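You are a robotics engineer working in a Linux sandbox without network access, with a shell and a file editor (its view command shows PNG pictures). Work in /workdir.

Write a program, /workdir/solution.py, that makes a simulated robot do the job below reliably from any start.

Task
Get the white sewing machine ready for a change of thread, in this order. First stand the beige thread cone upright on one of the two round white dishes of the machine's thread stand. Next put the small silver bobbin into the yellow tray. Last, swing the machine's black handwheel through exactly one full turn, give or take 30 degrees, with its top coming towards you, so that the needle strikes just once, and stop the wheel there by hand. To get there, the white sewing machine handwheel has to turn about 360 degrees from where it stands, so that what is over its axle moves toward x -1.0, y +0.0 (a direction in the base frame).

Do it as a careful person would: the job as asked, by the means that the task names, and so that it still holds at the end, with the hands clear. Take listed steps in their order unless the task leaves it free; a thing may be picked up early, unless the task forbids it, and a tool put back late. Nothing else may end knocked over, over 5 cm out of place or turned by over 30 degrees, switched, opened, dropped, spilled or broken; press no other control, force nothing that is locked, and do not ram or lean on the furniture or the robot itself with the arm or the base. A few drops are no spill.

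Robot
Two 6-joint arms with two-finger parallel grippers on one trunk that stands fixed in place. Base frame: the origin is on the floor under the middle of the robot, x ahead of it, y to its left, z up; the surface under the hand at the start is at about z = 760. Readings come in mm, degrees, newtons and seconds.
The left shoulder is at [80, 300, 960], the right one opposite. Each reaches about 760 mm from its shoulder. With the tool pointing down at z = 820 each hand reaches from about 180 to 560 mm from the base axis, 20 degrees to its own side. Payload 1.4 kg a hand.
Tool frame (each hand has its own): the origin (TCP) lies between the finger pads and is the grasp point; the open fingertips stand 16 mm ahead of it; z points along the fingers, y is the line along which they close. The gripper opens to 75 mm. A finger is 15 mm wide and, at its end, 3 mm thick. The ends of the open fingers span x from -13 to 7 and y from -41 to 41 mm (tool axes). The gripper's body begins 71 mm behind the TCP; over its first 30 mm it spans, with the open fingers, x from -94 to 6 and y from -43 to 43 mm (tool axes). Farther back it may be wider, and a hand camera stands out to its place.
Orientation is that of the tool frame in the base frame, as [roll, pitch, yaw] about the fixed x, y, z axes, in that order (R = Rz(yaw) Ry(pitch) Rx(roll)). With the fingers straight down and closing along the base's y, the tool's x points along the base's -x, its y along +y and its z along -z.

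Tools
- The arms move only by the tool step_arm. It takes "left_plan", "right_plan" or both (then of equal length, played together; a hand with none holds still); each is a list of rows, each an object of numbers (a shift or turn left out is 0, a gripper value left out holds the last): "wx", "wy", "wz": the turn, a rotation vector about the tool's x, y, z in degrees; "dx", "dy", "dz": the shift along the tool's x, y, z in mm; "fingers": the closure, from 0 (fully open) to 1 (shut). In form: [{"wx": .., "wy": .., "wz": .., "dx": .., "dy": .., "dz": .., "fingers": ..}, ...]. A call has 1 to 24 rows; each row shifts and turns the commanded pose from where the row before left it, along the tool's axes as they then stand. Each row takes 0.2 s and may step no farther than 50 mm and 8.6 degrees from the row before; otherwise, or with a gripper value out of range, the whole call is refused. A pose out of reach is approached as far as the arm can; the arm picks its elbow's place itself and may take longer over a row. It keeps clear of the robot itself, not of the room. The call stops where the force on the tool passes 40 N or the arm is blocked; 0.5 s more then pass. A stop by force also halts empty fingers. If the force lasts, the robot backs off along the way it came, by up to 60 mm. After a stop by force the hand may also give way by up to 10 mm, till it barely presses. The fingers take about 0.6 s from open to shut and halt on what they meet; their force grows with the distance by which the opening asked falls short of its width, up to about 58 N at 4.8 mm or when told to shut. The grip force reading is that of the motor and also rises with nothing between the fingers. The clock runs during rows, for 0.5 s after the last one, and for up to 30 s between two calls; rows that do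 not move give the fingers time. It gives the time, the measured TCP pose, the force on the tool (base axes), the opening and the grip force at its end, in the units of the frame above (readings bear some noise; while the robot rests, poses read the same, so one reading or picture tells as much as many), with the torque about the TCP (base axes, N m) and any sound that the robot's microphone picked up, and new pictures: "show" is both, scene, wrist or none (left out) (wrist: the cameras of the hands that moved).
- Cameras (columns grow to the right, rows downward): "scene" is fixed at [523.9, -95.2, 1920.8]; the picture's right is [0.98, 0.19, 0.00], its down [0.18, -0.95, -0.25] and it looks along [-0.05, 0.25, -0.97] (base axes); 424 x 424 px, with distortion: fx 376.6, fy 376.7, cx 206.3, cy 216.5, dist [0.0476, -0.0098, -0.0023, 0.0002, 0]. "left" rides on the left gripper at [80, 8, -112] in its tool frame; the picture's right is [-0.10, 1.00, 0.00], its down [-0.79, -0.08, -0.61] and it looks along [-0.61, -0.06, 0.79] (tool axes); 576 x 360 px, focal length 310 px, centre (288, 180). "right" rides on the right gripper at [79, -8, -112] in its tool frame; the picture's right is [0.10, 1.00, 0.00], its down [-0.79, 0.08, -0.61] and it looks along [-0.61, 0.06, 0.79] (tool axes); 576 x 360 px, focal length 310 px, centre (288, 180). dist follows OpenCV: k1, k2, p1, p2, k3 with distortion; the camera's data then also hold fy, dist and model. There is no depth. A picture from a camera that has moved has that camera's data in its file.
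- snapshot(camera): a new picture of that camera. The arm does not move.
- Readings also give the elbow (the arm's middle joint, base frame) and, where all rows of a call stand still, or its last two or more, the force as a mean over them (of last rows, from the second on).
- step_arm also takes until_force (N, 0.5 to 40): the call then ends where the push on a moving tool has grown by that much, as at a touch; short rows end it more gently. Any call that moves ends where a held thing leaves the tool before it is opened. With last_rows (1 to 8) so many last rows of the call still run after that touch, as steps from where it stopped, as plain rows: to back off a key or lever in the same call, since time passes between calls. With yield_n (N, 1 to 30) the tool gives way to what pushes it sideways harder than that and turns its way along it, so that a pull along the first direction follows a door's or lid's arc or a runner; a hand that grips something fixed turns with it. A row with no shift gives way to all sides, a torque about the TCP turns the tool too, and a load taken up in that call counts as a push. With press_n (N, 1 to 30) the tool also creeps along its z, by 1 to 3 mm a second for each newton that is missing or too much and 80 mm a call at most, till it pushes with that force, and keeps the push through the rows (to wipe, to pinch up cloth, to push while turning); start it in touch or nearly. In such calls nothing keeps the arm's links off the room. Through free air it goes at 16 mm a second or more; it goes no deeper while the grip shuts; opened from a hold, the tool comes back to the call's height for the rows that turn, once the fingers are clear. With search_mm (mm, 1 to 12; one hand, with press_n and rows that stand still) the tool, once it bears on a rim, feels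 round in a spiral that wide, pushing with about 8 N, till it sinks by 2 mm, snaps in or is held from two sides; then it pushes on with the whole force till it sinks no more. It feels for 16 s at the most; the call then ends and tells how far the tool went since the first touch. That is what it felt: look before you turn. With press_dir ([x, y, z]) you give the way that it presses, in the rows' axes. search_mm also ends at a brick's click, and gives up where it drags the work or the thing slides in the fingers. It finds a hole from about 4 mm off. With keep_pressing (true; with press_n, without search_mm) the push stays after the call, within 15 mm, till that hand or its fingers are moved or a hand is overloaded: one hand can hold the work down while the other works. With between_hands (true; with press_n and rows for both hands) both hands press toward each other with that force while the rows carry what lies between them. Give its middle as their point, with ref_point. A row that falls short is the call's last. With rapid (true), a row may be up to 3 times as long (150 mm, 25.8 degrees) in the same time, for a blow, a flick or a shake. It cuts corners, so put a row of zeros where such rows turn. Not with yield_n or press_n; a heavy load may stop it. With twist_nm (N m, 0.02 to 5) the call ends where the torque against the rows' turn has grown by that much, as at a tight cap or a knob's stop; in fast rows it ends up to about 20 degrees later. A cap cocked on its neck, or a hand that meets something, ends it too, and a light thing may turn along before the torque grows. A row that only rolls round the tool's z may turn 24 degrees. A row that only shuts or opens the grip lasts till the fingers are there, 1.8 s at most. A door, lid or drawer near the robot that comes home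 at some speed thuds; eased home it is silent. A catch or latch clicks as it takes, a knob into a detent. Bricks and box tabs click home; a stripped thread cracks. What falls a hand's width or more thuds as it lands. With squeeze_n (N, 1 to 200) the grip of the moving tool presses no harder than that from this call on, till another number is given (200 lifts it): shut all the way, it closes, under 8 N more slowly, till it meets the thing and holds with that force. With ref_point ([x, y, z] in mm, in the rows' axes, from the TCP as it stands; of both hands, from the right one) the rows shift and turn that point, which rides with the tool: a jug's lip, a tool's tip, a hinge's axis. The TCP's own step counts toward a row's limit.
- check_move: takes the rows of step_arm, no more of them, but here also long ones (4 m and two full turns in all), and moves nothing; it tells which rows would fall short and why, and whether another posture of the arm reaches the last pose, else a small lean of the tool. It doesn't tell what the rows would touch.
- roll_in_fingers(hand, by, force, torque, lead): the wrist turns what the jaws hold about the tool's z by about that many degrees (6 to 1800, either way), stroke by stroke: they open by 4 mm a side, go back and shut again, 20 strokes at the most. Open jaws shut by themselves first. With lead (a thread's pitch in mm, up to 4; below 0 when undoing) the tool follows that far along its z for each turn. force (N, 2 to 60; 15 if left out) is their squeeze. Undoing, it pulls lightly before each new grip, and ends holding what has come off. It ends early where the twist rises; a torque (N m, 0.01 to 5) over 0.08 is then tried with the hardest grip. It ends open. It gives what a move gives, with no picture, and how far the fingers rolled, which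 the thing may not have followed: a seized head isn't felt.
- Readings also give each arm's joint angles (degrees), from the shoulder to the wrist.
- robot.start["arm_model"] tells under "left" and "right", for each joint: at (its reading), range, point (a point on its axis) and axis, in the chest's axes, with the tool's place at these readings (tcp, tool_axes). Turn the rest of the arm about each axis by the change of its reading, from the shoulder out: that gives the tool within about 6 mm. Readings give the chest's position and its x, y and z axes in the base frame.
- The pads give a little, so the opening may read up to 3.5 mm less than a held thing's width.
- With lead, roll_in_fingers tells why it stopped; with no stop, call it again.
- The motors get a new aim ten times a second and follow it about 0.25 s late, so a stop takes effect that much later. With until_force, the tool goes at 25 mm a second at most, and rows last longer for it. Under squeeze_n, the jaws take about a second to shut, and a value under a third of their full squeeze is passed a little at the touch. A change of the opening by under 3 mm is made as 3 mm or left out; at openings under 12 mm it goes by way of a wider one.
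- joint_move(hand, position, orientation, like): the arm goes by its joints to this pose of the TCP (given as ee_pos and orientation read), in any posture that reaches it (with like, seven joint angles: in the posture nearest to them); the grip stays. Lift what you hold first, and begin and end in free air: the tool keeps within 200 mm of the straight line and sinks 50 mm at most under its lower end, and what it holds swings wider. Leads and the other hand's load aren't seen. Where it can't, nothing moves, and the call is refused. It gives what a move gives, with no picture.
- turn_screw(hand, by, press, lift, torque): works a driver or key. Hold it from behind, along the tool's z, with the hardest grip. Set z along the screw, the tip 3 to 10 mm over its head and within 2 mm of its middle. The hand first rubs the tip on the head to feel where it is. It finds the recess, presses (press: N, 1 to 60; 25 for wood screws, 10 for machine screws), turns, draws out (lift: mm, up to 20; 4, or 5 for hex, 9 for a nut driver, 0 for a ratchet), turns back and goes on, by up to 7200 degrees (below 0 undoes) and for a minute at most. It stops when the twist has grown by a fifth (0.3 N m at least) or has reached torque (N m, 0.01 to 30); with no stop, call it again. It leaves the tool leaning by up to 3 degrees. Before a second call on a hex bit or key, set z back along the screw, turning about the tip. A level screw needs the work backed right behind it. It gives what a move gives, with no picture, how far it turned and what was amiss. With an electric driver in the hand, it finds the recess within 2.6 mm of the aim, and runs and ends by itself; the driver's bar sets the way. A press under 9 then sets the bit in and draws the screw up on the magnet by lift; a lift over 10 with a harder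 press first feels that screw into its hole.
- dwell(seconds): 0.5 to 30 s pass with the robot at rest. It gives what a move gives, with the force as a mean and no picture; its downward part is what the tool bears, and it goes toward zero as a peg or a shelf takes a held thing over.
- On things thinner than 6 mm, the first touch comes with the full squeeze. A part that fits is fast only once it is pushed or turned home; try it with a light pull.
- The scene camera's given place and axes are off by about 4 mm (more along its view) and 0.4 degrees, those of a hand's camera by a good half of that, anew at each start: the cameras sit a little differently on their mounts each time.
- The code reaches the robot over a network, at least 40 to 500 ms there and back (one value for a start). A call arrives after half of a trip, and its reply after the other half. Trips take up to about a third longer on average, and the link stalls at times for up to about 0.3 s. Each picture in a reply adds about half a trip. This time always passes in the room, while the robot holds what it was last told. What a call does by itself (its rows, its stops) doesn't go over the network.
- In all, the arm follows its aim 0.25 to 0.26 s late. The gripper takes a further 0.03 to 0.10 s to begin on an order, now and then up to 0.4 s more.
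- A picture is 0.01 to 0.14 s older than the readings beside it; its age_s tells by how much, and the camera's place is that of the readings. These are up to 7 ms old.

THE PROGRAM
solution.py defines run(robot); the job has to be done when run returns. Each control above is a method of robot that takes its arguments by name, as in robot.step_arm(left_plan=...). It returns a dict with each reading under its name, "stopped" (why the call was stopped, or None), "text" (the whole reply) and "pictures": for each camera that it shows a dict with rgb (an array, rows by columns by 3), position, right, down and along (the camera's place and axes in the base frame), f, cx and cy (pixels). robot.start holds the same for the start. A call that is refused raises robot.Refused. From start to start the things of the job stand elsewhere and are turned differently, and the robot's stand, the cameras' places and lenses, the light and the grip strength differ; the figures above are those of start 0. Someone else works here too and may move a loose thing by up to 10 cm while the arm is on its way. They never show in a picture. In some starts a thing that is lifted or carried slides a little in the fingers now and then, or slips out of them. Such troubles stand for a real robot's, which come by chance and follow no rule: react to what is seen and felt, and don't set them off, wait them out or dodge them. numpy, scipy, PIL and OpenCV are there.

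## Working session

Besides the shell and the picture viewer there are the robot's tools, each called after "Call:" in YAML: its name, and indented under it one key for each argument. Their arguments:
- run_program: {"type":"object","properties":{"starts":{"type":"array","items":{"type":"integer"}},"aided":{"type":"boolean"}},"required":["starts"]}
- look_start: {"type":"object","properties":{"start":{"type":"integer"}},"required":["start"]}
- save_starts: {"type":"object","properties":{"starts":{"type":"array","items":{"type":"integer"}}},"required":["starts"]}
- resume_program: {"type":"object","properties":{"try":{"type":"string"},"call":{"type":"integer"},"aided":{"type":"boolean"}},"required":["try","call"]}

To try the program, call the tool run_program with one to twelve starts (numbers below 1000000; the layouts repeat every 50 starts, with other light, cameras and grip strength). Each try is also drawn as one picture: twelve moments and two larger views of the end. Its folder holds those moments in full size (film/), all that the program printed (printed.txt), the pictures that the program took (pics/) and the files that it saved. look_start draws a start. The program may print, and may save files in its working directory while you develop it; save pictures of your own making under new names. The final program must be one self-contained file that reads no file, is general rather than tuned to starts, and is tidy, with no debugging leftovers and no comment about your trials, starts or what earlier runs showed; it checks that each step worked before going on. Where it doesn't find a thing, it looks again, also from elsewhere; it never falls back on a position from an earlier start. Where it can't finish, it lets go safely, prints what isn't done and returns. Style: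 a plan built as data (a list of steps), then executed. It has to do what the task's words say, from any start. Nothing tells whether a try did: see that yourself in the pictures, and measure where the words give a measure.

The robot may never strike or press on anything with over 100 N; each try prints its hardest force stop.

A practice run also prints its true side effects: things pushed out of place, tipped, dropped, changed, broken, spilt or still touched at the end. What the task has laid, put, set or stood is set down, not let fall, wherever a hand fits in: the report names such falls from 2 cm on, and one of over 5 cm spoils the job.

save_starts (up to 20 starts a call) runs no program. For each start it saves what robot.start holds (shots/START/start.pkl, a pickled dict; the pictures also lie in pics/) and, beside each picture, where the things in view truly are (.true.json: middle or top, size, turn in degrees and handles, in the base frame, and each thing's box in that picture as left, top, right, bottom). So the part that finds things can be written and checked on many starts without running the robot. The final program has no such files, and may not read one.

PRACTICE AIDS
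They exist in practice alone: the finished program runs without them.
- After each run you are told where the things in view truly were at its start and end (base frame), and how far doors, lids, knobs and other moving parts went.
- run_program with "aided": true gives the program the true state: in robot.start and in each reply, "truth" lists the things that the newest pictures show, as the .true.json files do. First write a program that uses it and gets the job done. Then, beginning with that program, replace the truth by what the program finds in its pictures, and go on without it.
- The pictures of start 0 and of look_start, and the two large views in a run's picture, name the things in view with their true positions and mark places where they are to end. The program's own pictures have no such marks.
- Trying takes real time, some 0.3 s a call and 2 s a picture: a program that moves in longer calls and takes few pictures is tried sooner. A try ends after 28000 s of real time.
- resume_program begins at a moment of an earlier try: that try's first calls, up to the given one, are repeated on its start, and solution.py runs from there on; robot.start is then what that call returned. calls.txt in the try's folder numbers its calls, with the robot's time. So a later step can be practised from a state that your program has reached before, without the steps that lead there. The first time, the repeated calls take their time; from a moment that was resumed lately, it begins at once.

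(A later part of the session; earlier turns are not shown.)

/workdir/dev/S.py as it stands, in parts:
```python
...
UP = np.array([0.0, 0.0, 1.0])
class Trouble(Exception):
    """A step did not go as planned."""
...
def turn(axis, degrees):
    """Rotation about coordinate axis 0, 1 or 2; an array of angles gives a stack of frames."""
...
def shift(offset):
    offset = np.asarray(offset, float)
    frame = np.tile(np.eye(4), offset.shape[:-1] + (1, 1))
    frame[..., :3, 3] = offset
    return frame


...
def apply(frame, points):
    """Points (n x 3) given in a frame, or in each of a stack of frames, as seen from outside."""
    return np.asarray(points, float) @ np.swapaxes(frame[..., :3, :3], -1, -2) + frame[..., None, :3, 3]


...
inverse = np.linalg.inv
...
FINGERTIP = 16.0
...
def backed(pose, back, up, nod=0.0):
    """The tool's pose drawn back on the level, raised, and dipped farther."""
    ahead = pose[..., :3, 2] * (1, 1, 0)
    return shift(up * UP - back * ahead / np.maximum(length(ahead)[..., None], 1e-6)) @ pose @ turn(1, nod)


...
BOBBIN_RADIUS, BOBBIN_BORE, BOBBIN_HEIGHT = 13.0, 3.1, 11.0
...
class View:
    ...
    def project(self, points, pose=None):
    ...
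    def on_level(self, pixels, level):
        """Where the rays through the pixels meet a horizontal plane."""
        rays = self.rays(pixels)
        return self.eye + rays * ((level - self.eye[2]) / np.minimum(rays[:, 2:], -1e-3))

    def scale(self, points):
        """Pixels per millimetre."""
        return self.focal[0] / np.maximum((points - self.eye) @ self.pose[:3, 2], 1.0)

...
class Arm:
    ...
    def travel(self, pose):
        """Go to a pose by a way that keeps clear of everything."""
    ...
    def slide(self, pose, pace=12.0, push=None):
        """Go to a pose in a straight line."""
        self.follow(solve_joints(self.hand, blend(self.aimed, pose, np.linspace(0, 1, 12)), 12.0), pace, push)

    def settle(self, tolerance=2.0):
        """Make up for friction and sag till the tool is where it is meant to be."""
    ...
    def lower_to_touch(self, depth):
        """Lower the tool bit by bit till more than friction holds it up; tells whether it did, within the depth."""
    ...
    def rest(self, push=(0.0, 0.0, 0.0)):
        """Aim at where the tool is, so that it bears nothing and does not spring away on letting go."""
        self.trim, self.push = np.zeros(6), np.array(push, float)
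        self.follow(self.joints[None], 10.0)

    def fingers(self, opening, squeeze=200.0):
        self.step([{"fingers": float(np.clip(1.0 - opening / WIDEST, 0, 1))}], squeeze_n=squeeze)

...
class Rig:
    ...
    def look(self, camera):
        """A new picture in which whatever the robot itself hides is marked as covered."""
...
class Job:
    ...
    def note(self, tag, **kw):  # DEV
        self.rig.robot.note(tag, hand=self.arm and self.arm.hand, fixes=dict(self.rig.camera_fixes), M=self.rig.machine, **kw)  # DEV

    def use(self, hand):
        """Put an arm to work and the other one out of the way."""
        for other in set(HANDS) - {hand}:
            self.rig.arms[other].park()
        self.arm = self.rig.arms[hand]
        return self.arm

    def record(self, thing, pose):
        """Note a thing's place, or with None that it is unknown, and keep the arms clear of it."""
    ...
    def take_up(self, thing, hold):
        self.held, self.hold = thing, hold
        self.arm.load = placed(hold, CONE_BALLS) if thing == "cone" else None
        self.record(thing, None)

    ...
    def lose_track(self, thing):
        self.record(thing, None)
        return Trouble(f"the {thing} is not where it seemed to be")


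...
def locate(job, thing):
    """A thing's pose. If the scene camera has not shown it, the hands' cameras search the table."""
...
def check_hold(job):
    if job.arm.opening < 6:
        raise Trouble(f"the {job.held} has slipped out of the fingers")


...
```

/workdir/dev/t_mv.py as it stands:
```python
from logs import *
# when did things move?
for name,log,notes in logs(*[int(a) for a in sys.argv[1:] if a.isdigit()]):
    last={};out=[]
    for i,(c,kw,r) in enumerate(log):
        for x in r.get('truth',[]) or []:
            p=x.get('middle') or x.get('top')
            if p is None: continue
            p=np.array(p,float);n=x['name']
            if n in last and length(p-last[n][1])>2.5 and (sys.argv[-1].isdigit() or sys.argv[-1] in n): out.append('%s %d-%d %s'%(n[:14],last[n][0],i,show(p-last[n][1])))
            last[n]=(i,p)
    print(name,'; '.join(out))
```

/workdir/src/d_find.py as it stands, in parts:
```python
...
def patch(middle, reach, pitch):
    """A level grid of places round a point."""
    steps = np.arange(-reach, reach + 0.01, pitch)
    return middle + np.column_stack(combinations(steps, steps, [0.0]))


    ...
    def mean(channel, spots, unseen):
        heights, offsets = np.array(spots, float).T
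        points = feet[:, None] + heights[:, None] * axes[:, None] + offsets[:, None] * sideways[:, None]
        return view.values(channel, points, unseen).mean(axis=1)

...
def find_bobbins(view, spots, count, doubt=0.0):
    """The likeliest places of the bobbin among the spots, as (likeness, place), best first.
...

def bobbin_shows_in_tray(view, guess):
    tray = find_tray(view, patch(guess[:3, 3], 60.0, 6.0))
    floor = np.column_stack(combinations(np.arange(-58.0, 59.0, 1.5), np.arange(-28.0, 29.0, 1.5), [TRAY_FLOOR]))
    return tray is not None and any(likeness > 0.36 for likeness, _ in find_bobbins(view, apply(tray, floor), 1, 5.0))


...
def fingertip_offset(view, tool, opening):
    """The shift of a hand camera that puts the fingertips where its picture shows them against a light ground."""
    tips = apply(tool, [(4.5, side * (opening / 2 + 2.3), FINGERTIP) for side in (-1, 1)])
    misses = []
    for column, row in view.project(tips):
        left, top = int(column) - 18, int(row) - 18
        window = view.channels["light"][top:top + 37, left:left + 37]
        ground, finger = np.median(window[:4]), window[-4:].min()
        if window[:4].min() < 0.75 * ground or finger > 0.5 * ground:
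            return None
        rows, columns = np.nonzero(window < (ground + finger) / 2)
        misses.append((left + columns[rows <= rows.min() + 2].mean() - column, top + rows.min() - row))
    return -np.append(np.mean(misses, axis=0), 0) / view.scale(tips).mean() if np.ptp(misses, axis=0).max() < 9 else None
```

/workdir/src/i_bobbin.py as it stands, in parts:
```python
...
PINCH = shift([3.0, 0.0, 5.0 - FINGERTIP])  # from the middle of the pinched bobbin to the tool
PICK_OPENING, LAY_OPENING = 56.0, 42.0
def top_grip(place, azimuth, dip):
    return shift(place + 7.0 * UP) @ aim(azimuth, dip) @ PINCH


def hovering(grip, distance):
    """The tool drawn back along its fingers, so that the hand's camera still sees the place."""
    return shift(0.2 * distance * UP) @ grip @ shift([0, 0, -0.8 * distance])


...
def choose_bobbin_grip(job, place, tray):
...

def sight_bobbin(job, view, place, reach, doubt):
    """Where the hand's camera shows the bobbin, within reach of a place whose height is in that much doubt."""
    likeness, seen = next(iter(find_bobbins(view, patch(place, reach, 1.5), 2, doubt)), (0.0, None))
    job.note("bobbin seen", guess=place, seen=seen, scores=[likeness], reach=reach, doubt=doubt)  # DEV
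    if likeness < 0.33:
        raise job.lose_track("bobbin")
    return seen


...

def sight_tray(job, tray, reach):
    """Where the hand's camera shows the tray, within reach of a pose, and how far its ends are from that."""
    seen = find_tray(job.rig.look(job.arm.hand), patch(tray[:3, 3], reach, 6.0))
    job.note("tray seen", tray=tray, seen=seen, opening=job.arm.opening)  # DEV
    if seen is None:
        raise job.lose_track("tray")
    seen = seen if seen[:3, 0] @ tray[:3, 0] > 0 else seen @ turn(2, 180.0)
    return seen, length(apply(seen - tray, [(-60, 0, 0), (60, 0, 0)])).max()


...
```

View /workdir/dev/a.png

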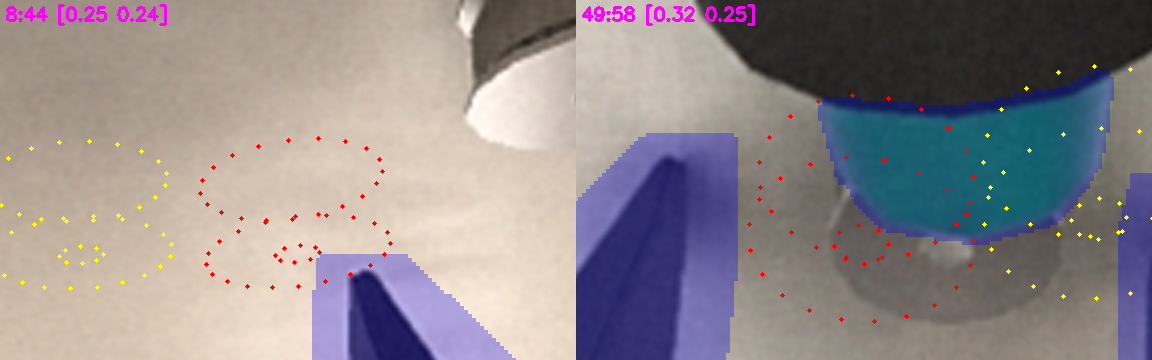

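```bash
cd /workdir && python - <<'E'
def sub(f,a,b,n=1):
    s=open(f).read();assert s.count(a)>=1,(f,a);open(f,'w').write(s.replace(a,b,n))
I='src/i_bobbin.py'
s=open(I).read()
i=s.index('def sight_bobbin');j=s.index('def sight_tray')
s=s[:i]+'''def approach_bobbin(job, place, azimuth, dip):
    """Bring the hand just over the bobbin in two stages, each with a look; gives its place as the hand sees it."""
    rig, arm = job.rig, job.arm
    arm.travel(hovering(top_grip(place, azimuth, dip), 70.0))
    arm.fingers(PICK_OPENING)
    arm.settle(4.0)
    view = rig.look(arm.hand)
    fix = shift(fingertip_offset(view, arm.pose, arm.opening))
    view.pose, rig.camera_fixes[arm.hand] = view.pose @ fix, rig.camera_fixes[arm.hand] @ fix
    likeness, seen = sight_bobbin(view, place, 45.0, 16.0)
    job.note("bobbin seen", guess=place, seen=seen, scores=[likeness], reach=45, doubt=16)  # DEV
    if likeness > 0.33:
        job.false_leads.pop()
        arm.slide(hovering(top_grip(seen, azimuth, dip), 28.0))
        arm.settle()
        guess = seen  # DEV
        likeness, seen = sight_bobbin(rig.look(arm.hand), seen, 18.0, 12.0)
        job.note("bobbin seen", guess=guess, seen=seen, scores=[likeness], reach=18, doubt=12)  # DEV
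    if likeness <= 0.33:
        raise job.lose_track("bobbin")
    return seen


def straddle_bobbin(job, place, azimuth, dip):
    """Put the open fingertips down on either side of the bobbin; gives its place, seen afresh unless it is hidden."""
    arm, goal = job.arm, place
    for _ in range(3):
        arm.slide(backed(top_grip(goal, azimuth, dip), 0.0, 12.0))
        arm.settle(1.5)
        arm.lower_to_touch(30.0)
        arm.rest()
        view, level = job.rig.look(arm.hand), apply(arm.pose, [(2.0, 0.0, FINGERTIP)])[0, 2] - 2.0
        top = view.on_level(view.project(place + BOBBIN_HEIGHT * UP), level + BOBBIN_HEIGHT)[0]
        likeness, seen = sight_bobbin(view, top - BOBBIN_HEIGHT * UP, 18.0, 4.0)
        job.note("bobbin seen", guess=top - BOBBIN_HEIGHT * UP, seen=seen, scores=[likeness], reach=18, doubt=4)  # DEV
        place = seen if likeness > 0.42 else place
        miss = (place - (arm.pose @ inverse(PINCH))[:3, 3]) * (1, 1, 0)
        ahead, aside, _ = miss @ turn(2, azimuth)[:3, :3]
        job.note("table", ahead=ahead, aside=aside, level=level, z=place[2] - level, goal=goal[2] - level)  # DEV
        if abs(ahead) < 4.5 and abs(aside) < 10:
            break
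        goal = goal + 0.8 * miss
        arm.slide(backed(arm.aimed, 0.0, 14.0))
    else:
        raise Trouble("the fingertips do not come down beside the bobbin")
    return place


def take_bobbin(job):
    tray, place = locate(job, "tray"), locate(job, "bobbin")[:3, 3]
    job.false_leads.append(place)
    job.record("bobbin", None)
    hand, azimuth, dip = choose_bobbin_grip(job, place, tray)
    job.failed_grips.append((hand, azimuth))
    arm = job.use(hand)
    place = straddle_bobbin(job, approach_bobbin(job, place, azimuth, dip), azimuth, dip)
    arm.fingers(0.0, 20.0)
    job.note("bobbin gripped", opening=arm.opening)  # DEV
    if not 8 < arm.opening < 30:
        raise job.lose_track("bobbin")
    job.origin, job.failed_grips = arm.pose, []
    job.take_up("bobbin", inverse(arm.pose) @ shift(place))
    arm.slide(backed(arm.aimed, 8.0, 40.0))
    arm.refuge = None
    check_hold(job)


'''+s[j:]
open(I,'w').write(s)
D='src/d_find.py'
sub(D,'''def bobbin_shows_in_tray(''','''def sight_bobbin(view, place, reach, doubt):
    """How clearly, and where, the bobbin shows from close by, within reach of a place."""
    return next(iter(find_bobbins(view, patch(place, reach, 1.5), 2, doubt)), (0.0, place))


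def bobbin_shows_in_tray(''')
sub(D,'''fingertips where its picture shows them against a light ground."""''','''fingertips where its picture shows them; zero unless they show well."""''')
sub(D,'''finger > 0.5 * ground:
            return None''','''finger > 0.5 * ground:
            return np.zeros(3)''')
sub(D,'''    return -np.append(np.mean(misses, axis=0), 0) / view.scale(tips).mean() if np.ptp(misses, axis=0).max() < 9 else None''','''    agreed = np.ptp(misses, axis=0).max() < 9
    return agreed * np.append(-np.mean(misses, axis=0), 0) / view.scale(tips).mean()''')
E
sed -i "s/p=x.get('middle') or x.get('top')/p=x.get('centre') or x.get('top')/" dev/t_mv.py
python dev/build.py dev; cd dev; python t_mv.py 23 bobbin | cut -c1-300
```

```text
023_start11 bobbin 58-59 [-10.0 -6.0 31.0]; bobbin 59-60 [-105.0 131.0 43.0]; bobbin 60-61 [1.00 2.0 -4.0]; bobbin 62-63 [10.0 26.0 -30.0]; bobbin 64-65 [3.0 3.0 -15.0]; bobbin 65-66 [1.00 2.0 -4.0]; bobbin 66-67 [0.00 0.00 -6.0]; bobbin 67-68 [0.00 0.00 -4.0]; bobbin 68-69 [0.00 0.00 -6.0]; bobbin 
023_start12 bobbin 60-61 [-4.0 7.0 28.0]; bobbin 61-62 [-18.0 277.0 44.0]; bobbin 63-64 [12.0 9.0 -32.0]; bobbin 65-66 [-2.0 -2.0 -19.0]; bobbin 66-67 [0.00 0.00 -3.0]; bobbin 67-68 [0.00 -1.00 -3.0]; bobbin 68-69 [0.00 0.00 -5.0]; bobbin 69-70 [0.00 1.00 -3.0]; bobbin 70-71 [0.00 -1.00 -3.0]; bobbi
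023_start13 bobbin 61-62 [-10.0 -4.0 35.0]; bobbin 62-63 [-23.0 317.0 37.0]; bobbin 64-65 [15.0 8.0 -33.0]; bobbin 65-66 [1.00 -2.0 -6.0]; bobbin 66-67 [2.0 1.00 2.0]; bobbin 68-69 [4.0 1.00 -11.0]; bobbin 69-70 [1.00 1.00 -4.0]; bobbin 70-71 [1.00 -1.00 -6.0]; bobbin 71-72 [-1.00 -1.00 -5.0]; bobbi
023_start14 bobbin 54-55 [-10.0 -8.0 32.0]; bobbin 55-56 [-107.0 163.0 38.0]; bobbin 58-59 [8.0 15.0 -30.0]; bobbin 59-60 [6.0 3.0 -2.0]; bobbin 61-62 [7.0 3.0 -14.0]; bobbin 62-63 [0.00 1.00 -5.0]; bobbin 63-64 [0.00 0.00 -4.0]; bobbin 64-65 [0.00 -1.00 -5.0]; bobbin 65-66 [0.00 1.00 -5.0]; bobbin 
023_start15 bobbin 56-57 [-10.0 -3.0 34.0]; bobbin 57-58 [-46.0 116.0 36.0]; bobbin 58-59 [-6.0 16.0 2.0]; bobbin 60-61 [7.0 17.0 -35.0]; bobbin 61-62 [-1.00 0.00 -5.0]; bobbin 63-64 [-1.00 4.0 -15.0]; bobbin 64-65 [0.00 1.00 -3.0]; bobbin 65-66 [0.00 0.00 -4.0]; bobbin 66-67 [0.00 1.00 -5.0]
023_start31 bobbin 74-75 [-6.0 7.0 29.0]; bobbin 75-76 [100.0 246.0 24.0]; bobbin 76-77 [-1.00 1.00 5.0]; bobbin 78-79 [24.0 -18.0 -15.0]; bobbin 79-80 [2.0 -2.0 -7.0]; bobbin 81-82 [3.0 -3.0 -18.0]; bobbin 82-83 [2.0 -1.00 -3.0]; bobbin 83-84 [3.0 -1.00 -4.0]; bobbin 84-85 [1.00 0.00 -4.0]; bobbin 
023_start49 bobbin 80-81 [-2.0 -3.0 1.00]; bobbin 81-82 [-10.0 6.0 32.0]; bobbin 82-83 [159.0 63.0 43.0]; bobbin 84-85 [-15.0 -13.0 -46.0]; bobbin 85-86 [0.00 -2.0 6.0]; bobbin 87-88 [5.0 -4.0 -5.0]; bobbin 88-89 [-1.00 0.00 -6.0]; bobbin 89-90 [0.00 -1.00 -9.0]; bobbin 91-92 [-1.00 0.00 -4.0]; bobb
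023_start8 bobbin 40-41 [-5.0 68.0 0.00]; bobbin 65-66 [-7.0 5.0 28.0]; bobbin 66-67 [75.0 217.0 43.0]; bobbin 68-69 [11.0 -7.0 -43.0]; bobbin 69-70 [3.0 -5.0 -2.0]; bobbin 71-72 [7.0 -2.0 -13.0]; bobbin 72-73 [2.0 -1.00 -4.0]; bobbin 73-74 [1.00 -1.00 -5.0]; bobbin 74-75 [3.0 0.00 0.00]
```

Call:
run_program:
  starts: [16,17,18,19,21,22,23,24,25,26]
  aided: true

```text
start 16: the program ran to its end; ended at 156 s after 124 calls; force stops 0; side effects: none; picture: runs/024_start16/film.png
truly, at the start (base frame, mm): thread cone middle [542.0, 197.0, 853.0], turned -10.0 degrees; white sewing machine thread stand top [765.0, 180.0, 966.0], turned -90.0 degrees; bobbin middle [290.0, 135.0, 785.0], turned 68.0 degrees; finished tray top [330.0, 467.0, 783.0], turned 109.0 degrees; white sewing machine handwheel middle [535.0, 351.0, 1005.0], turned to -0.0 degrees (shut 0.0, open 360.0); notepad middle [420.0, -340.0, 764.0], turned 100.0 degrees; white sewing machine stitch dial middle [465.0, 435.0, 930.0], turned to 90.0 degrees (shut 0.0, open 180.0); white sewing machine reverse lever middle [457.0, 448.0, 855.0], turned to 0.0 degrees (shut 0.0, open 30.0); oil can middle [500.0, -200.0, 853.0], turned 130.0 degrees; parts tray middle [330.0, 467.0, 789.0], turned 109.0 degrees; thread cone middle [380.0, -70.0, 845.0], turned 177.0 degrees; seam tape roll middle [550.0, -80.0, 766.0], turned 90.0 degrees; thread cone middle [680.0, -220.0, 833.0], turned -179.0 degrees; tape measure middle [700.0, -390.0, 793.0], turned 120.0 degrees; thread cone middle [700.0, -100.0, 833.0], turned 27.0 degrees; cardboard core middle [560.0, -580.0, 660.0], turned 90.0 degrees
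truly, at the end (base frame, mm): thread cone middle [777.0, 260.0, 1039.0], turned -8.0 degrees; white sewing machine thread stand top [765.0, 180.0, 966.0], turned -90.0 degrees; bobbin middle [336.0, 481.0, 789.0], turned 88.0 degrees; finished tray top [328.0, 475.0, 783.0], turned 109.0 degrees; white sewing machine handwheel middle [535.0, 351.0, 1005.0], turned to 360.8 degrees (shut 0.0, open 360.0); white sewing machine stitch dial middle [465.0, 435.0, 930.0], turned to 90.0 degrees (shut 0.0, open 180.0); white sewing machine reverse lever middle [457.0, 448.0, 855.0], turned to 0.0 degrees (shut 0.0, open 30.0); parts tray middle [328.0, 475.0, 789.0], turned 109.0 degrees; notepad middle [420.0, -340.0, 764.0], turned 100.0 degrees; oil can middle [500.0, -200.0, 853.0], turned 130.0 degrees; thread cone middle [380.0, -70.0, 845.0], turned 177.0 degrees
truly, parts that move: white sewing machine handwheel turns from 0 (shut) to 360 (open) degrees: -0 at the start, -0.2 to 360.8 on the way, 360.8 at the end; white sewing machine stitch dial turns from 0 (shut) to 180 (open) degrees: 90 at the start, 90 to 90 on the way, 90 at the end; white sewing machine reverse lever turns from 0 (shut) to 30 (open) degrees: 0 at the start, 0 to 0 on the way, 0 at the end; white sewing machine table power switch turns from 0 (shut) to 90 (open) degrees: 0 at the start, 0 to 0 on the way, 0 at the end; white sewing machine presser foot slides from 0 (shut) to 18 (open) mm: -0 at the start, -0 to -0 on the way, -0 at the end; white sewing machine foot lifter turns from 0 (shut) to 60 (open) degrees: -0 at the start, -0 to -0 on the way, -0 at the end; white sewing machine bobbin cover slides from 0 (shut) to 70 (open) mm: 0 at the start, 0 to 0 on the way, 0 at the end
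Done.

start 17: the program ran to its end; ended at 213 s after 126 calls; force stops 0; side effects: none; picture: runs/024_start17/film.png
truly, at the start (base frame, mm): thread cone middle [618.0, 9.0, 853.0], turned 139.0 degrees; white sewing machine thread stand top [765.0, -120.0, 966.0], turned -90.0 degrees; bobbin middle [357.0, -157.0, 785.0], turned 175.0 degrees; finished tray top [353.0, 72.0, 783.0], turned 88.0 degrees; white sewing machine handwheel middle [535.0, 51.0, 1005.0], turned to -0.0 degrees (shut 0.0, open 360.0); thread cone middle [380.0, -370.0, 845.0], turned 177.0 degrees; seam tape roll middle [550.0, -380.0, 766.0], turned 90.0 degrees; oil can middle [500.0, -500.0, 853.0], turned 130.0 degrees; white sewing machine reverse lever middle [457.0, 148.0, 855.0], turned to 0.0 degrees (shut 0.0, open 30.0); thread cone middle [700.0, -400.0, 833.0], turned 27.0 degrees; white sewing machine stitch dial middle [465.0, 135.0, 930.0], turned to 90.0 degrees (shut 0.0, open 180.0); white sewing machine bobbin cover middle [535.0, 353.0, 799.0], slid to 0.0 (shut 0.0, open 70.0); parts tray middle [353.0, 72.0, 789.0], turned 88.0 degrees; cross screwdriver middle [720.0, -315.0, 772.0], turned -180.0 degrees; white sewing machine foot lifter middle [496.0, 515.0, 912.0], turned to -0.0 degrees (shut 0.0, open 60.0); white sewing machine presser foot middle [543.0, 460.0, 831.0], slid to -0.0 (shut 0.0, open 18.0)
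truly, at the end (base frame, mm): thread cone middle [752.0, -207.0, 1039.0], turned 79.0 degrees; white sewing machine thread stand top [765.0, -120.0, 966.0], turned -90.0 degrees; bobbin middle [353.0, 81.0, 789.0], turned 139.0 degrees; finished tray top [353.0, 72.0, 783.0], turned 88.0 degrees; white sewing machine handwheel middle [535.0, 51.0, 1005.0], turned to 356.5 degrees (shut 0.0, open 360.0); thread cone middle [380.0, -370.0, 845.0], turned 177.0 degrees; white sewing machine foot lifter middle [496.0, 515.0, 912.0], turned to -0.0 degrees (shut 0.0, open 60.0); oil can middle [500.0, -500.0, 853.0], turned 130.0 degrees; white sewing machine presser foot middle [543.0, 460.0, 831.0], slid to -0.0 (shut 0.0, open 18.0); white sewing machine stitch dial middle [465.0, 135.0, 930.0], turned to 90.0 degrees (shut 0.0, open 180.0); seam tape roll middle [550.0, -380.0, 766.0], turned 90.0 degrees; white sewing machine bobbin cover middle [535.0, 353.0, 799.0], slid to 0.0 (shut 0.0, open 70.0); white sewing machine reverse lever middle [457.0, 148.0, 855.0], turned to 0.0 degrees (shut 0.0, open 30.0); notepad middle [420.0, -640.0, 764.0], turned 100.0 degrees; parts tray middle [353.0, 72.0, 789.0], turned 88.0 degrees
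truly, parts that move: white sewing machine handwheel turns from 0 (shut) to 360 (open) degrees: -0 at the start, -0.1 to 356.5 on the way, 356.5 at the end; white sewing machine reverse lever turns from 0 (shut) to 30 (open) degrees: 0 at the start, 0 to 0 on the way, 0 at the end; white sewing machine stitch dial turns from 0 (shut) to 180 (open) degrees: 90 at the start, 90 to 90 on the way, 90 at the end; white sewing machine bobbin cover slides from 0 (shut) to 70 (open) mm: 0 at the start, 0 to 0 on the way, 0 at the end; white sewing machine foot lifter turns from 0 (shut) to 60 (open) degrees: -0 at the start, -0 to -0 on the way, -0 at the end; white sewing machine presser foot slides from 0 (shut) to 18 (open) mm: -0 at the start, -0 to -0 on the way, -0 at the end; white sewing machine table power switch turns from 0 (shut) to 90 (open) degrees: 0 at the start, 0 to 0 on the way, 0 at the end
Done.

start 18: the program ran to its end; ended at 202 s after 130 calls; force stops 0; side effects: none; picture: runs/024_start18/film.png
truly, at the start (base frame, mm): thread cone middle [548.0, -143.0, 853.0], turned 108.0 degrees; white sewing machine thread stand top [715.0, -70.0, 966.0], turned -90.0 degrees; bobbin middle [268.0, -102.0, 785.0], turned -29.0 degrees; finished tray top [290.0, 130.0, 783.0], turned 90.0 degrees; white sewing machine handwheel middle [485.0, 101.0, 1005.0], turned to -0.0 degrees (shut 0.0, open 360.0); thread cone middle [330.0, -320.0, 845.0], turned 177.0 degrees; oil can middle [450.0, -450.0, 853.0], turned 130.0 degrees; seam tape roll middle [500.0, -330.0, 766.0], turned 90.0 degrees; white sewing machine bobbin cover middle [485.0, 403.0, 799.0], slid to 0.0 (shut 0.0, open 70.0); white sewing machine reverse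 lever middle [407.0, 198.0, 855.0], turned to 0.0 degrees (shut 0.0, open 30.0); white sewing machine stitch dial middle [415.0, 185.0, 930.0], turned to 90.0 degrees (shut 0.0, open 180.0); white sewing machine foot lifter middle [446.0, 565.0, 912.0], turned to -0.0 degrees (shut 0.0, open 60.0); thread cone middle [650.0, -350.0, 833.0], turned 27.0 degrees; parts tray middle [290.0, 130.0, 789.0], turned 90.0 degrees; thread cone middle [630.0, -470.0, 833.0], turned -179.0 degrees; cross screwdriver middle [670.0, -265.0, 772.0], turned -180.0 degrees
truly, at the end (base frame, mm): thread cone middle [717.0, -151.0, 1039.0], turned 126.0 degrees; white sewing machine thread stand top [715.0, -70.0, 966.0], turned -90.0 degrees; bobbin middle [292.0, 127.0, 789.0], turned 14.0 degrees; finished tray top [290.0, 129.0, 783.0], turned 90.0 degrees; white sewing machine handwheel middle [485.0, 101.0, 1005.0], turned to 365.8 degrees (shut 0.0, open 360.0); thread cone middle [330.0, -320.0, 845.0], turned 177.0 degrees; white sewing machine foot lifter middle [446.0, 565.0, 912.0], turned to -0.0 degrees (shut 0.0, open 60.0); oil can middle [450.0, -450.0, 853.0], turned 130.0 degrees; white sewing machine stitch dial middle [415.0, 185.0, 930.0], turned to 90.0 degrees (shut 0.0, open 180.0); white sewing machine reverse lever middle [407.0, 198.0, 855.0], turned to 0.0 degrees (shut 0.0, open 30.0); white sewing machine bobbin cover middle [485.0, 403.0, 799.0], slid to 0.0 (shut 0.0, open 70.0); white sewing machine presser foot middle [493.0, 510.0, 831.0], slid to -0.0 (shut 0.0, open 18.0); seam tape roll middle [500.0, -330.0, 766.0], turned 90.0 degrees; parts tray middle [290.0, 129.0, 789.0], turned 90.0 degrees; notepad middle [370.0, -590.0, 764.0],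 turned 100.0 degrees; thread cone middle [650.0, -350.0, 833.0], turned 27.0 degrees
truly, parts that move: white sewing machine handwheel turns from 0 (shut) to 360 (open) degrees: -0 at the start, -0 to 365.8 on the way, 365.8 at the end; white sewing machine bobbin cover slides from 0 (shut) to 70 (open) mm: 0 at the start, 0 to 0 on the way, 0 at the end; white sewing machine reverse lever turns from 0 (shut) to 30 (open) degrees: 0 at the start, 0 to 0 on the way, 0 at the end; white sewing machine stitch dial turns from 0 (shut) to 180 (open) degrees: 90 at the start, 90 to 90 on the way, 90 at the end; white sewing machine foot lifter turns from 0 (shut) to 60 (open) degrees: -0 at the start, -0 to -0 on the way, -0 at the end; white sewing machine presser foot slides from 0 (shut) to 18 (open) mm: -0 at the start, -0 to -0 on the way, -0 at the end; white sewing machine table power switch turns from 0 (shut) to 90 (open) degrees: 0 at the start, 0 to 0 on the way, 0 at the end
Done.

start 19: the program ran to its end; ended at 180 s after 130 calls; force stops 0; side effects: none; picture: runs/024_start19/film.png
truly, at the start (base frame, mm): thread cone middle [531.0, -115.0, 853.0], turned 61.0 degrees; white sewing machine thread stand top [765.0, -120.0, 966.0], turned -90.0 degrees; bobbin middle [374.0, -102.0, 785.0], turned 11.0 degrees; finished tray top [340.0, 80.0, 783.0], turned 90.0 degrees; white sewing machine handwheel middle [535.0, 51.0, 1005.0], turned to -0.0 degrees (shut 0.0, open 360.0); seam tape roll middle [550.0, -380.0, 766.0], turned 90.0 degrees; thread cone middle [380.0, -370.0, 845.0], turned 177.0 degrees; oil can middle [500.0, -500.0, 853.0], turned 130.0 degrees; white sewing machine reverse lever middle [457.0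, 148.0, 855.0], turned to 0.0 degrees (shut 0.0, open 30.0); thread cone middle [700.0, -400.0, 833.0], turned 27.0 degrees; white sewing machine stitch dial middle [465.0, 135.0, 930.0], turned to 90.0 degrees (shut 0.0, open 180.0); parts tray middle [340.0, 80.0, 789.0], turned 90.0 degrees; white sewing machine bobbin cover middle [535.0, 353.0, 799.0], slid to 0.0 (shut 0.0, open 70.0); cross screwdriver middle [720.0, -315.0, 772.0], turned -180.0 degrees; thread cone middle [680.0, -520.0, 833.0], turned -179.0 degrees; notepad middle [420.0, -640.0, 764.0], turned 100.0 degrees
truly, at the end (base frame, mm): thread cone middle [767.0, -204.0, 1039.0], turned 50.0 degrees; white sewing machine thread stand top [765.0, -120.0, 966.0], turned -90.0 degrees; bobbin middle [337.0, 86.0, 789.0], turned -3.0 degrees; finished tray top [338.0, 84.0, 783.0], turned 90.0 degrees; white sewing machine handwheel middle [535.0, 51.0, 1005.0], turned to 359.6 degrees (shut 0.0, open 360.0); thread cone middle [380.0, -370.0, 845.0], turned 177.0 degrees; oil can middle [500.0, -500.0, 853.0], turned 130.0 degrees; white sewing machine stitch dial middle [465.0, 135.0, 930.0], turned to 90.0 degrees (shut 0.0, open 180.0); white sewing machine bobbin cover middle [535.0, 353.0, 799.0], slid to 0.0 (shut 0.0, open 70.0); white sewing machine reverse lever middle [457.0, 148.0, 855.0], turned to 0.0 degrees (shut 0.0, open 30.0); seam tape roll middle [550.0, -380.0, 766.0], turned 90.0 degrees; parts tray middle [338.0, 84.0, 789.0], turned 90.0 degrees; notepad middle [420.0, -640.0, 764.0], turned 100.0 degrees
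truly, parts that move: white sewing machine handwheel turns from 0 (shut) to 360 (open) degrees: -0 at the start, -0 to 359.6 on the way, 359.6 at the end; white sewing machine reverse lever turns from 0 (shut) to 30 (open) degrees: 0 at the start, 0 to 0 on the way, 0 at the end; white sewing machine stitch dial turns from 0 (shut) to 180 (open) degrees: 90 at the start, 90 to 90 on the way, 90 at the end; white sewing machine bobbin cover slides from 0 (shut) to 70 (open) mm: 0 at the start, 0 to 0 on the way, 0 at the end; white sewing machine table power switch turns from 0 (shut) to 90 (open) degrees: 0 at the start, 0 to 0 on the way, 0 at the end; white sewing machine presser foot slides from 0 (shut) to 18 (open) mm: -0 at the start, -0 to -0 on the way, -0 at the end
Done.

start 21: the program ran to its end; ended at 166 s after 130 calls; force stops 0; side effects: none; picture: runs/024_start21/film.png
truly, at the start (base frame, mm): thread cone middle [491.0, 63.0, 853.0], turned -105.0 degrees; white sewing machine thread stand top [715.0, -70.0, 966.0], turned -90.0 degrees; bobbin middle [341.0, -25.0, 785.0], turned 155.0 degrees; finished tray top [279.0, 92.0, 783.0], turned -102.0 degrees; white sewing machine handwheel middle [485.0, 101.0, 1005.0], turned to -0.0 degrees (shut 0.0, open 360.0); thread cone middle [330.0, -320.0, 845.0], turned 177.0 degrees; oil can middle [450.0, -450.0, 853.0], turned 130.0 degrees; seam tape roll middle [500.0, -330.0, 766.0], turned 90.0 degrees; white sewing machine bobbin cover middle [485.0, 403.0, 799.0], slid to 0.0 (shut 0.0, open 70.0); white sewing machine reverse lever middle [407.0, 198.0, 855.0], turned to 0.0 degrees (shut 0.0, open 30.0); white sewing machine stitch dial middle [415.0,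 185.0, 930.0], turned to 90.0 degrees (shut 0.0, open 180.0); thread cone middle [650.0, -350.0, 833.0], turned 27.0 degrees; thread cone middle [630.0, -470.0, 833.0], turned -179.0 degrees; cross screwdriver middle [670.0, -265.0, 772.0], turned -180.0 degrees; parts tray middle [279.0, 92.0, 789.0], turned -102.0 degrees; notepad middle [370.0, -590.0, 764.0], turned 100.0 degrees
truly, at the end (base frame, mm): thread cone middle [713.0, -150.0, 1039.0], turned -145.0 degrees; white sewing machine thread stand top [715.0, -70.0, 966.0], turned -90.0 degrees; bobbin middle [279.0, 89.0, 789.0], turned -179.0 degrees; finished tray top [279.0, 92.0, 783.0], turned -102.0 degrees; white sewing machine handwheel middle [485.0, 101.0, 1005.0], turned to 357.0 degrees (shut 0.0, open 360.0); thread cone middle [330.0, -320.0, 845.0], turned 177.0 degrees; oil can middle [450.0, -450.0, 853.0], turned 130.0 degrees; white sewing machine stitch dial middle [415.0, 185.0, 930.0], turned to 90.0 degrees (shut 0.0, open 180.0); white sewing machine reverse lever middle [407.0, 198.0, 855.0], turned to 0.0 degrees (shut 0.0, open 30.0); white sewing machine bobbin cover middle [485.0, 403.0, 799.0], slid to 0.0 (shut 0.0, open 70.0); seam tape roll middle [500.0, -330.0, 766.0], turned 90.0 degrees; notepad middle [370.0, -590.0, 764.0], turned 100.0 degrees; parts tray middle [279.0, 92.0, 789.0], turned -102.0 degrees; thread cone middle [650.0, -350.0, 833.0], turned 27.0 degrees
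truly, parts that move: white sewing machine handwheel turns from 0 (shut) to 360 (open) degrees: -0 at the start, -0 to 357 on the way, 357 at the end; white sewing machine bobbin cover slides from 0 (shut) to 70 (open) mm: 0 at the start, 0 to 0 on the way, 0 at the end; white sewing machine reverse lever turns from 0 (shut) to 30 (open) degrees: 0 at the start, 0 to 0 on the way, 0 at the end; white sewing machine stitch dial turns from 0 (shut) to 180 (open) degrees: 90 at the start, 90 to 90 on the way, 90 at the end; white sewing machine table power switch turns from 0 (shut) to 90 (open) degrees: 0 at the start, 0 to 0 on the way, 0 at the end
Done.

start 22: the program ran to its end; ended at 166 s after 138 calls; force stops 0; side effects: none; picture: runs/024_start22/film.png
truly, at the start (base frame, mm): thread cone middle [562.0, 156.0, 853.0], turned 107.0 degrees; white sewing machine thread stand top [765.0, 180.0, 966.0], turned -90.0 degrees; bobbin middle [377.0, 136.0, 785.0], turned 162.0 degrees; finished tray top [330.0, 457.0, 783.0], turned -83.0 degrees; white sewing machine handwheel middle [535.0, 351.0, 1005.0], turned to -0.0 degrees (shut 0.0, open 360.0); notepad middle [420.0, -340.0, 764.0], turned 100.0 degrees; white sewing machine reverse lever middle [457.0, 448.0, 855.0], turned to 0.0 degrees (shut 0.0, open 30.0); oil can middle [500.0, -200.0, 853.0], turned 130.0 degrees; parts tray middle [330.0, 457.0, 789.0], turned -83.0 degrees; thread cone middle [380.0, -70.0, 845.0], turned 177.0 degrees; seam tape roll middle [550.0, -80.0, 766.0], turned 90.0 degrees; thread cone middle [680.0, -220.0, 833.0], turned -179.0 degrees; tape measure middle [700.0, -390.0, 793.0], turned 120.0 degrees; thread cone middle [700.0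, -100.0, 833.0], turned 27.0 degrees; white sewing machine bobbin cover middle [535.0, 653.0, 799.0], slid to 0.0 (shut 0.0, open 70.0); cardboard core middle [560.0, -580.0, 660.0], turned 90.0 degrees
truly, at the end (base frame, mm): thread cone middle [757.0, 260.0, 1039.0], turned 126.0 degrees; white sewing machine thread stand top [765.0, 180.0, 966.0], turned -90.0 degrees; bobbin middle [346.0, 464.0, 789.0], turned -138.0 degrees; finished tray top [330.0, 457.0, 783.0], turned -83.0 degrees; white sewing machine handwheel middle [535.0, 351.0, 1005.0], turned to 359.6 degrees (shut 0.0, open 360.0); white sewing machine stitch dial middle [465.0, 435.0, 930.0], turned to 90.0 degrees (shut 0.0, open 180.0); parts tray middle [330.0, 457.0, 789.0], turned -83.0 degrees; notepad middle [420.0, -340.0, 764.0], turned 100.0 degrees; oil can middle [500.0, -200.0, 853.0], turned 130.0 degrees; thread cone middle [380.0, -70.0, 845.0], turned 177.0 degrees
truly, parts that move: white sewing machine handwheel turns from 0 (shut) to 360 (open) degrees: -0 at the start, -0.4 to 359.6 on the way, 359.6 at the end; white sewing machine reverse lever turns from 0 (shut) to 30 (open) degrees: 0 at the start, 0 to 0 on the way, 0 at the end; white sewing machine bobbin cover slides from 0 (shut) to 70 (open) mm: 0 at the start, 0 to 0 on the way, 0 at the end; white sewing machine presser foot slides from 0 (shut) to 18 (open) mm: -0 at the start, -0 to -0 on the way, -0 at the end; white sewing machine stitch dial turns from 0 (shut) to 180 (open) degrees: 90 at the start, 90 to 90 on the way, 90 at the end
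Done.

start 23: the program ran to its end; ended at 199 s after 142 calls; force stops 0; side effects: none; picture: runs/024_start23/film.png
truly, at the start (base frame, mm): thread cone middle [563.0, -167.0, 853.0], turned -10.0 degrees; white sewing machine thread stand top [715.0, -70.0, 966.0], turned -90.0 degrees; bobbin middle [342.0, -67.0, 785.0], turned -104.0 degrees; finished tray top [289.0, 49.0, 783.0], turned -75.0 degrees; white sewing machine handwheel middle [485.0, 101.0, 1005.0], turned to -0.0 degrees (shut 0.0, open 360.0); thread cone middle [330.0, -320.0, 845.0], turned 177.0 degrees; oil can middle [450.0, -450.0, 853.0], turned 130.0 degrees; seam tape roll middle [500.0, -330.0, 766.0], turned 90.0 degrees; white sewing machine bobbin cover middle [485.0, 403.0, 799.0], slid to 0.0 (shut 0.0, open 70.0); white sewing machine reverse lever middle [407.0, 198.0, 855.0], turned to 0.0 degrees (shut 0.0, open 30.0); thread cone middle [650.0, -350.0, 833.0], turned 27.0 degrees; thread cone middle [630.0, -470.0, 833.0], turned -179.0 degrees; cross screwdriver middle [670.0, -265.0, 772.0], turned -180.0 degrees; notepad middle [370.0, -590.0, 764.0], turned 100.0 degrees; parts tray middle [289.0, 49.0, 789.0], turned -75.0 degrees; thread cone middle [820.0, -350.0, 845.0], turned -143.0 degrees
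truly, at the end (base frame, mm): thread cone middle [713.0, -156.0, 1039.0], turned 69.0 degrees; white sewing machine thread stand top [715.0, -70.0, 966.0], turned -90.0 degrees; bobbin middle [288.0, 45.0, 789.0], turned -21.0 degrees; finished tray top [289.0, 49.0, 783.0], turned -75.0 degrees; white sewing machine handwheel middle [485.0, 101.0, 1005.0], turned to 361.9 degrees (shut 0.0, open 360.0); thread cone middle [330.0, -320.0, 845.0], turned 177.0 degrees; white sewing machine reverse lever middle [407.0, 198.0, 855.0], turned to 0.0 degrees (shut 0.0, open 30.0); oil can middle [450.0, -450.0, 853.0], turned 130.0 degrees; seam tape roll middle [500.0, -330.0, 766.0], turned 90.0 degrees; parts tray middle [289.0, 49.0, 789.0], turned -75.0 degrees; notepad middle [370.0, -590.0, 764.0], turned 100.0 degrees; thread cone middle [650.0, -350.0, 833.0], turned 27.0 degrees; thread cone middle [630.0, -470.0, 833.0], turned -179.0 degrees
truly, parts that move: white sewing machine handwheel turns from 0 (shut) to 360 (open) degrees: -0 at the start, -0 to 361.9 on the way, 361.9 at the end; white sewing machine bobbin cover slides from 0 (shut) to 70 (open) mm: 0 at the start, 0 to 0 on the way, 0 at the end; white sewing machine reverse lever turns from 0 (shut) to 30 (open) degrees: 0 at the start, 0 to 0 on the way, 0 at the end; white sewing machine stitch dial turns from 0 (shut) to 180 (open) degrees: 90 at the start, 90 to 90 on the way, 90 at the end
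Done.

start 24: the program ran to its end; ended at 159 s after 125 calls; force stops 0; side effects: none; picture: runs/024_start24/film.png
truly, at the start (base frame, mm): thread cone middle [593.0, 286.0, 853.0], turned -20.0 degrees; white sewing machine thread stand top [765.0, 180.0, 966.0], turned -90.0 degrees; bobbin middle [367.0, 158.0, 785.0], turned 22.0 degrees; finished tray top [349.0, 364.0, 783.0], turned -76.0 degrees; white sewing machine handwheel middle [535.0, 351.0, 1005.0], turned to -0.0 degrees (shut 0.0, open 360.0); parts tray middle [349.0, 364.0, 789.0], turned -76.0 degrees; notepad middle [420.0, -340.0, 764.0], turned 100.0 degrees; white sewing machine stitch dial middle [465.0, 435.0, 930.0], turned to 90.0 degrees (shut 0.0, open 180.0); white sewing machine reverse lever middle [457.0, 448.0, 855.0], turned to 0.0 degrees (shut 0.0, open 30.0); oil can middle [500.0, -200.0, 853.0], turned 130.0 degrees; thread cone middle [380.0, -70.0, 845.0], turned 177.0 degrees; seam tape roll middle [550.0, -80.0, 766.0], turned 90.0 degrees; thread cone middle [680.0, -220.0, 833.0], turned -179.0 degrees; tape measure middle [700.0, -390.0, 793.0], turned 120.0 degrees; thread cone middle [700.0, -100.0, 833.0], turned 27.0 degrees; cardboard core middle [560.0, -580.0, 660.0], turned 90.0 degrees
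truly, at the end (base frame, mm): thread cone middle [772.0, 268.0, 1039.0], turned -70.0 degrees; white sewing machine thread stand top [765.0, 180.0, 966.0], turned -90.0 degrees; bobbin middle [353.0, 362.0, 789.0], turned 59.0 degrees; finished tray top [354.0, 362.0, 783.0], turned -76.0 degrees; white sewing machine handwheel middle [535.0, 351.0, 1005.0], turned to 352.4 degrees (shut 0.0, open 360.0); white sewing machine stitch dial middle [465.0, 435.0, 930.0], turned to 90.0 degrees (shut 0.0, open 180.0); parts tray middle [354.0, 362.0, 789.0], turned -76.0 degrees; white sewing machine reverse lever middle [457.0, 448.0, 855.0], turned to 0.0 degrees (shut 0.0, open 30.0); notepad middle [420.0, -340.0, 764.0], turned 100.0 degrees; oil can middle [500.0, -200.0, 853.0], turned 130.0 degrees; thread cone middle [380.0, -70.0, 845.0], turned 177.0 degrees
truly, parts that move: white sewing machine handwheel turns from 0 (shut) to 360 (open) degrees: -0 at the start, -0 to 352.5 on the way, 352.4 at the end; white sewing machine stitch dial turns from 0 (shut) to 180 (open) degrees: 90 at the start, 90 to 90 on the way, 90 at the end; white sewing machine reverse lever turns from 0 (shut) to 30 (open) degrees: 0 at the start, 0 to 0 on the way, 0 at the end; white sewing machine bobbin cover slides from 0 (shut) to 70 (open) mm: 0 at the start, 0 to 0 on the way, 0 at the end; white sewing machine presser foot slides from 0 (shut) to 18 (open) mm: -0 at the start, -0 to -0 on the way, -0 at the end
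Done.

start 25: the program ran to its end; ended at 210 s after 134 calls; force stops 0; side effects: none; picture: runs/024_start25/film.png
truly, at the start (base frame, mm): thread cone middle [644.0, 57.0, 853.0], turned -119.0 degrees; white sewing machine thread stand top [765.0, 80.0, 966.0], turned -90.0 degrees; bobbin middle [423.0, 80.0, 785.0], turned -4.0 degrees; finished tray top [328.0, 281.0, 783.0], turned 72.0 degrees; white sewing machine handwheel middle [535.0, 251.0, 1005.0], turned to -0.0 degrees (shut 0.0, open 360.0); parts tray middle [328.0, 281.0, 789.0], turned 72.0 degrees; oil can middle [500.0, -300.0, 853.0], turned 130.0 degrees; thread cone middle [380.0, -170.0, 845.0], turned 177.0 degrees; white sewing machine reverse lever middle [457.0, 348.0, 855.0], turned to 0.0 degrees (shut 0.0, open 30.0); white sewing machine stitch dial middle [465.0, 335.0, 930.0], turned to 90.0 degrees (shut 0.0, open 180.0); notepad middle [420.0, -440.0, 764.0], turned 100.0 degrees; seam tape roll middle [550.0, -180.0, 766.0], turned 90.0 degrees; white sewing machine table power switch middle [275.0, 170.0, 685.0], turned to 0.0 degrees (shut 0.0, open 90.0); thread cone middle [680.0, -320.0, 833.0], turned -179.0 degrees; thread cone middle [700.0, -200.0, 833.0], turned 27.0 degrees; white sewing machine bobbin cover middle [535.0, 553.0, 799.0], slid to 0.0 (shut 0.0, open 70.0)
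truly, at the end (base frame, mm): thread cone middle [773.0, 172.0, 1039.0], turned -98.0 degrees; white sewing machine thread stand top [765.0, 80.0, 966.0], turned -90.0 degrees; bobbin middle [324.0, 280.0, 789.0], turned 5.0 degrees; finished tray top [332.0, 275.0, 783.0], turned 73.0 degrees; white sewing machine handwheel middle [535.0, 251.0, 1005.0], turned to 370.6 degrees (shut 0.0, open 360.0); white sewing machine stitch dial middle [465.0, 335.0, 930.0], turned to 90.0 degrees (shut 0.0, open 180.0); thread cone middle [380.0, -170.0, 845.0], turned 177.0 degrees; white sewing machine reverse lever middle [457.0, 348.0, 855.0], turned to 0.0 degrees (shut 0.0, open 30.0); parts tray middle [332.0, 275.0, 789.0], turned 73.0 degrees; oil can middle [500.0, -300.0, 853.0], turned 130.0 degrees; notepad middle [420.0, -440.0, 764.0], turned 100.0 degrees; white sewing machine foot lifter middle [496.0, 715.0, 912.0], turned to -0.0 degrees (shut 0.0, open 60.0); seam tape roll middle [550.0, -180.0, 766.0], turned 90.0 degrees; white sewing machine table power switch middle [275.0, 170.0, 685.0], turned to 0.0 degrees (shut 0.0, open 90.0)
truly, parts that move: white sewing machine handwheel turns from 0 (shut) to 360 (open) degrees: -0 at the start, -0 to 370.6 on the way, 370.6 at the end; white sewing machine reverse lever turns from 0 (shut) to 30 (open) degrees: 0 at the start, 0 to 0 on the way, 0 at the end; white sewing machine stitch dial turns from 0 (shut) to 180 (open) degrees: 90 at the start, 90 to 90 on the way, 90 at the end; white sewing machine table power switch turns from 0 (shut) to 90 (open) degrees: 0 at the start, 0 to 0 on the way, 0 at the end; white sewing machine bobbin cover slides from 0 (shut) to 70 (open) mm: 0 at the start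, 0 to 0 on the way, 0 at the end; white sewing machine foot lifter turns from 0 (shut) to 60 (open) degrees: -0 at the start, -0 to -0 on the way, -0 at the end
Done.

start 26: the program ran to its end; ended at 202 s after 135 calls; force stops 0; side effects: none; picture: runs/024_start26/film.png
truly, at the start (base frame, mm): thread cone middle [473.0, -34.0, 853.0], turned -179.0 degrees; white sewing machine thread stand top [715.0, -70.0, 966.0], turned -90.0 degrees; bobbin middle [238.0, -31.0, 785.0], turned -155.0 degrees; finished tray top [277.0, 137.0, 783.0], turned 111.0 degrees; white sewing machine handwheel middle [485.0, 101.0, 1005.0], turned to -0.0 degrees (shut 0.0, open 360.0); thread cone middle [330.0, -320.0, 845.0], turned 177.0 degrees; oil can middle [450.0, -450.0, 853.0], turned 130.0 degrees; seam tape roll middle [500.0, -330.0, 766.0], turned 90.0 degrees; white sewing machine reverse lever middle [407.0, 198.0, 855.0], turned to 0.0 degrees (shut 0.0, open 30.0); white sewing machine bobbin cover middle [485.0, 403.0, 799.0], slid to 0.0 (shut 0.0, open 70.0); white sewing machine stitch dial middle [415.0, 185.0, 930.0], turned to 90.0 degrees (shut 0.0, open 180.0); white sewing machine foot lifter middle [446.0, 565.0, 912.0], turned to -0.0 degrees (shut 0.0, open 60.0); parts tray middle [277.0, 137.0, 789.0], turned 111.0 degrees; thread cone middle [650.0, -350.0, 833.0], turned 27.0 degrees; thread cone middle [630.0, -470.0, 833.0], turned -179.0 degrees; cross screwdriver middle [670.0, -265.0, 772.0], turned -180.0 degrees
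truly, at the end (base frame, mm): thread cone middle [722.0, -155.0, 1039.0], turned -169.0 degrees; white sewing machine thread stand top [715.0, -70.0, 966.0], turned -90.0 degrees; bobbin middle [271.0, 136.0, 789.0], turned -125.0 degrees; finished tray top [275.0, 139.0, 783.0], turned 111.0 degrees; white sewing machine handwheel middle [485.0, 101.0, 1005.0], turned to 358.3 degrees (shut 0.0, open 360.0); thread cone middle [330.0, -320.0, 845.0], turned 177.0 degrees; white sewing machine foot lifter middle [446.0, 565.0, 912.0], turned to -0.0 degrees (shut 0.0, open 60.0); oil can middle [450.0, -450.0, 853.0], turned 130.0 degrees; white sewing machine stitch dial middle [415.0, 185.0, 930.0], turned to 90.0 degrees (shut 0.0, open 180.0); white sewing machine reverse lever middle [407.0, 198.0, 855.0], turned to 0.0 degrees (shut 0.0, open 30.0); white sewing machine bobbin cover middle [485.0, 403.0, 799.0], slid to 0.0 (shut 0.0, open 70.0); white sewing machine presser foot middle [493.0, 510.0, 831.0], slid to -0.0 (shut 0.0, open 18.0); seam tape roll middle [500.0, -330.0, 766.0], turned 90.0 degrees; parts tray middle [275.0, 139.0, 789.0], turned 111.0 degrees; notepad middle [370.0, -590.0, 764.0], turned 100.0 degrees; thread cone middle [650.0, -350.0, 833.0], turned 27.0 degrees
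truly, parts that move: white sewing machine handwheel turns from 0 (shut) to 360 (open) degrees: -0 at the start, -0 to 358.3 on the way, 358.3 at the end; white sewing machine reverse lever turns from 0 (shut) to 30 (open) degrees: 0 at the start, 0 to 0 on the way, 0 at the end; white sewing machine bobbin cover slides from 0 (shut) to 70 (open) mm: 0 at the start, 0 to 0 on the way, 0 at the end; white sewing machine stitch dial turns from 0 (shut) to 180 (open) degrees: 90 at the start, 90 to 90 on the way, 90 at the end; white sewing machine foot lifter turns from 0 (shut) to 60 (open) degrees: -0 at the start, -0 to -0 on the way, -0 at the end; white sewing machine presser foot slides from 0 (shut) to 18 (open) mm: -0 at the start, -0 to -0 on the way, -0 at the end; white sewing machine table power switch turns from 0 (shut) to 90 (open) degrees: 0 at the start, 0 to 0 on the way, 0 at the end
Done.
```

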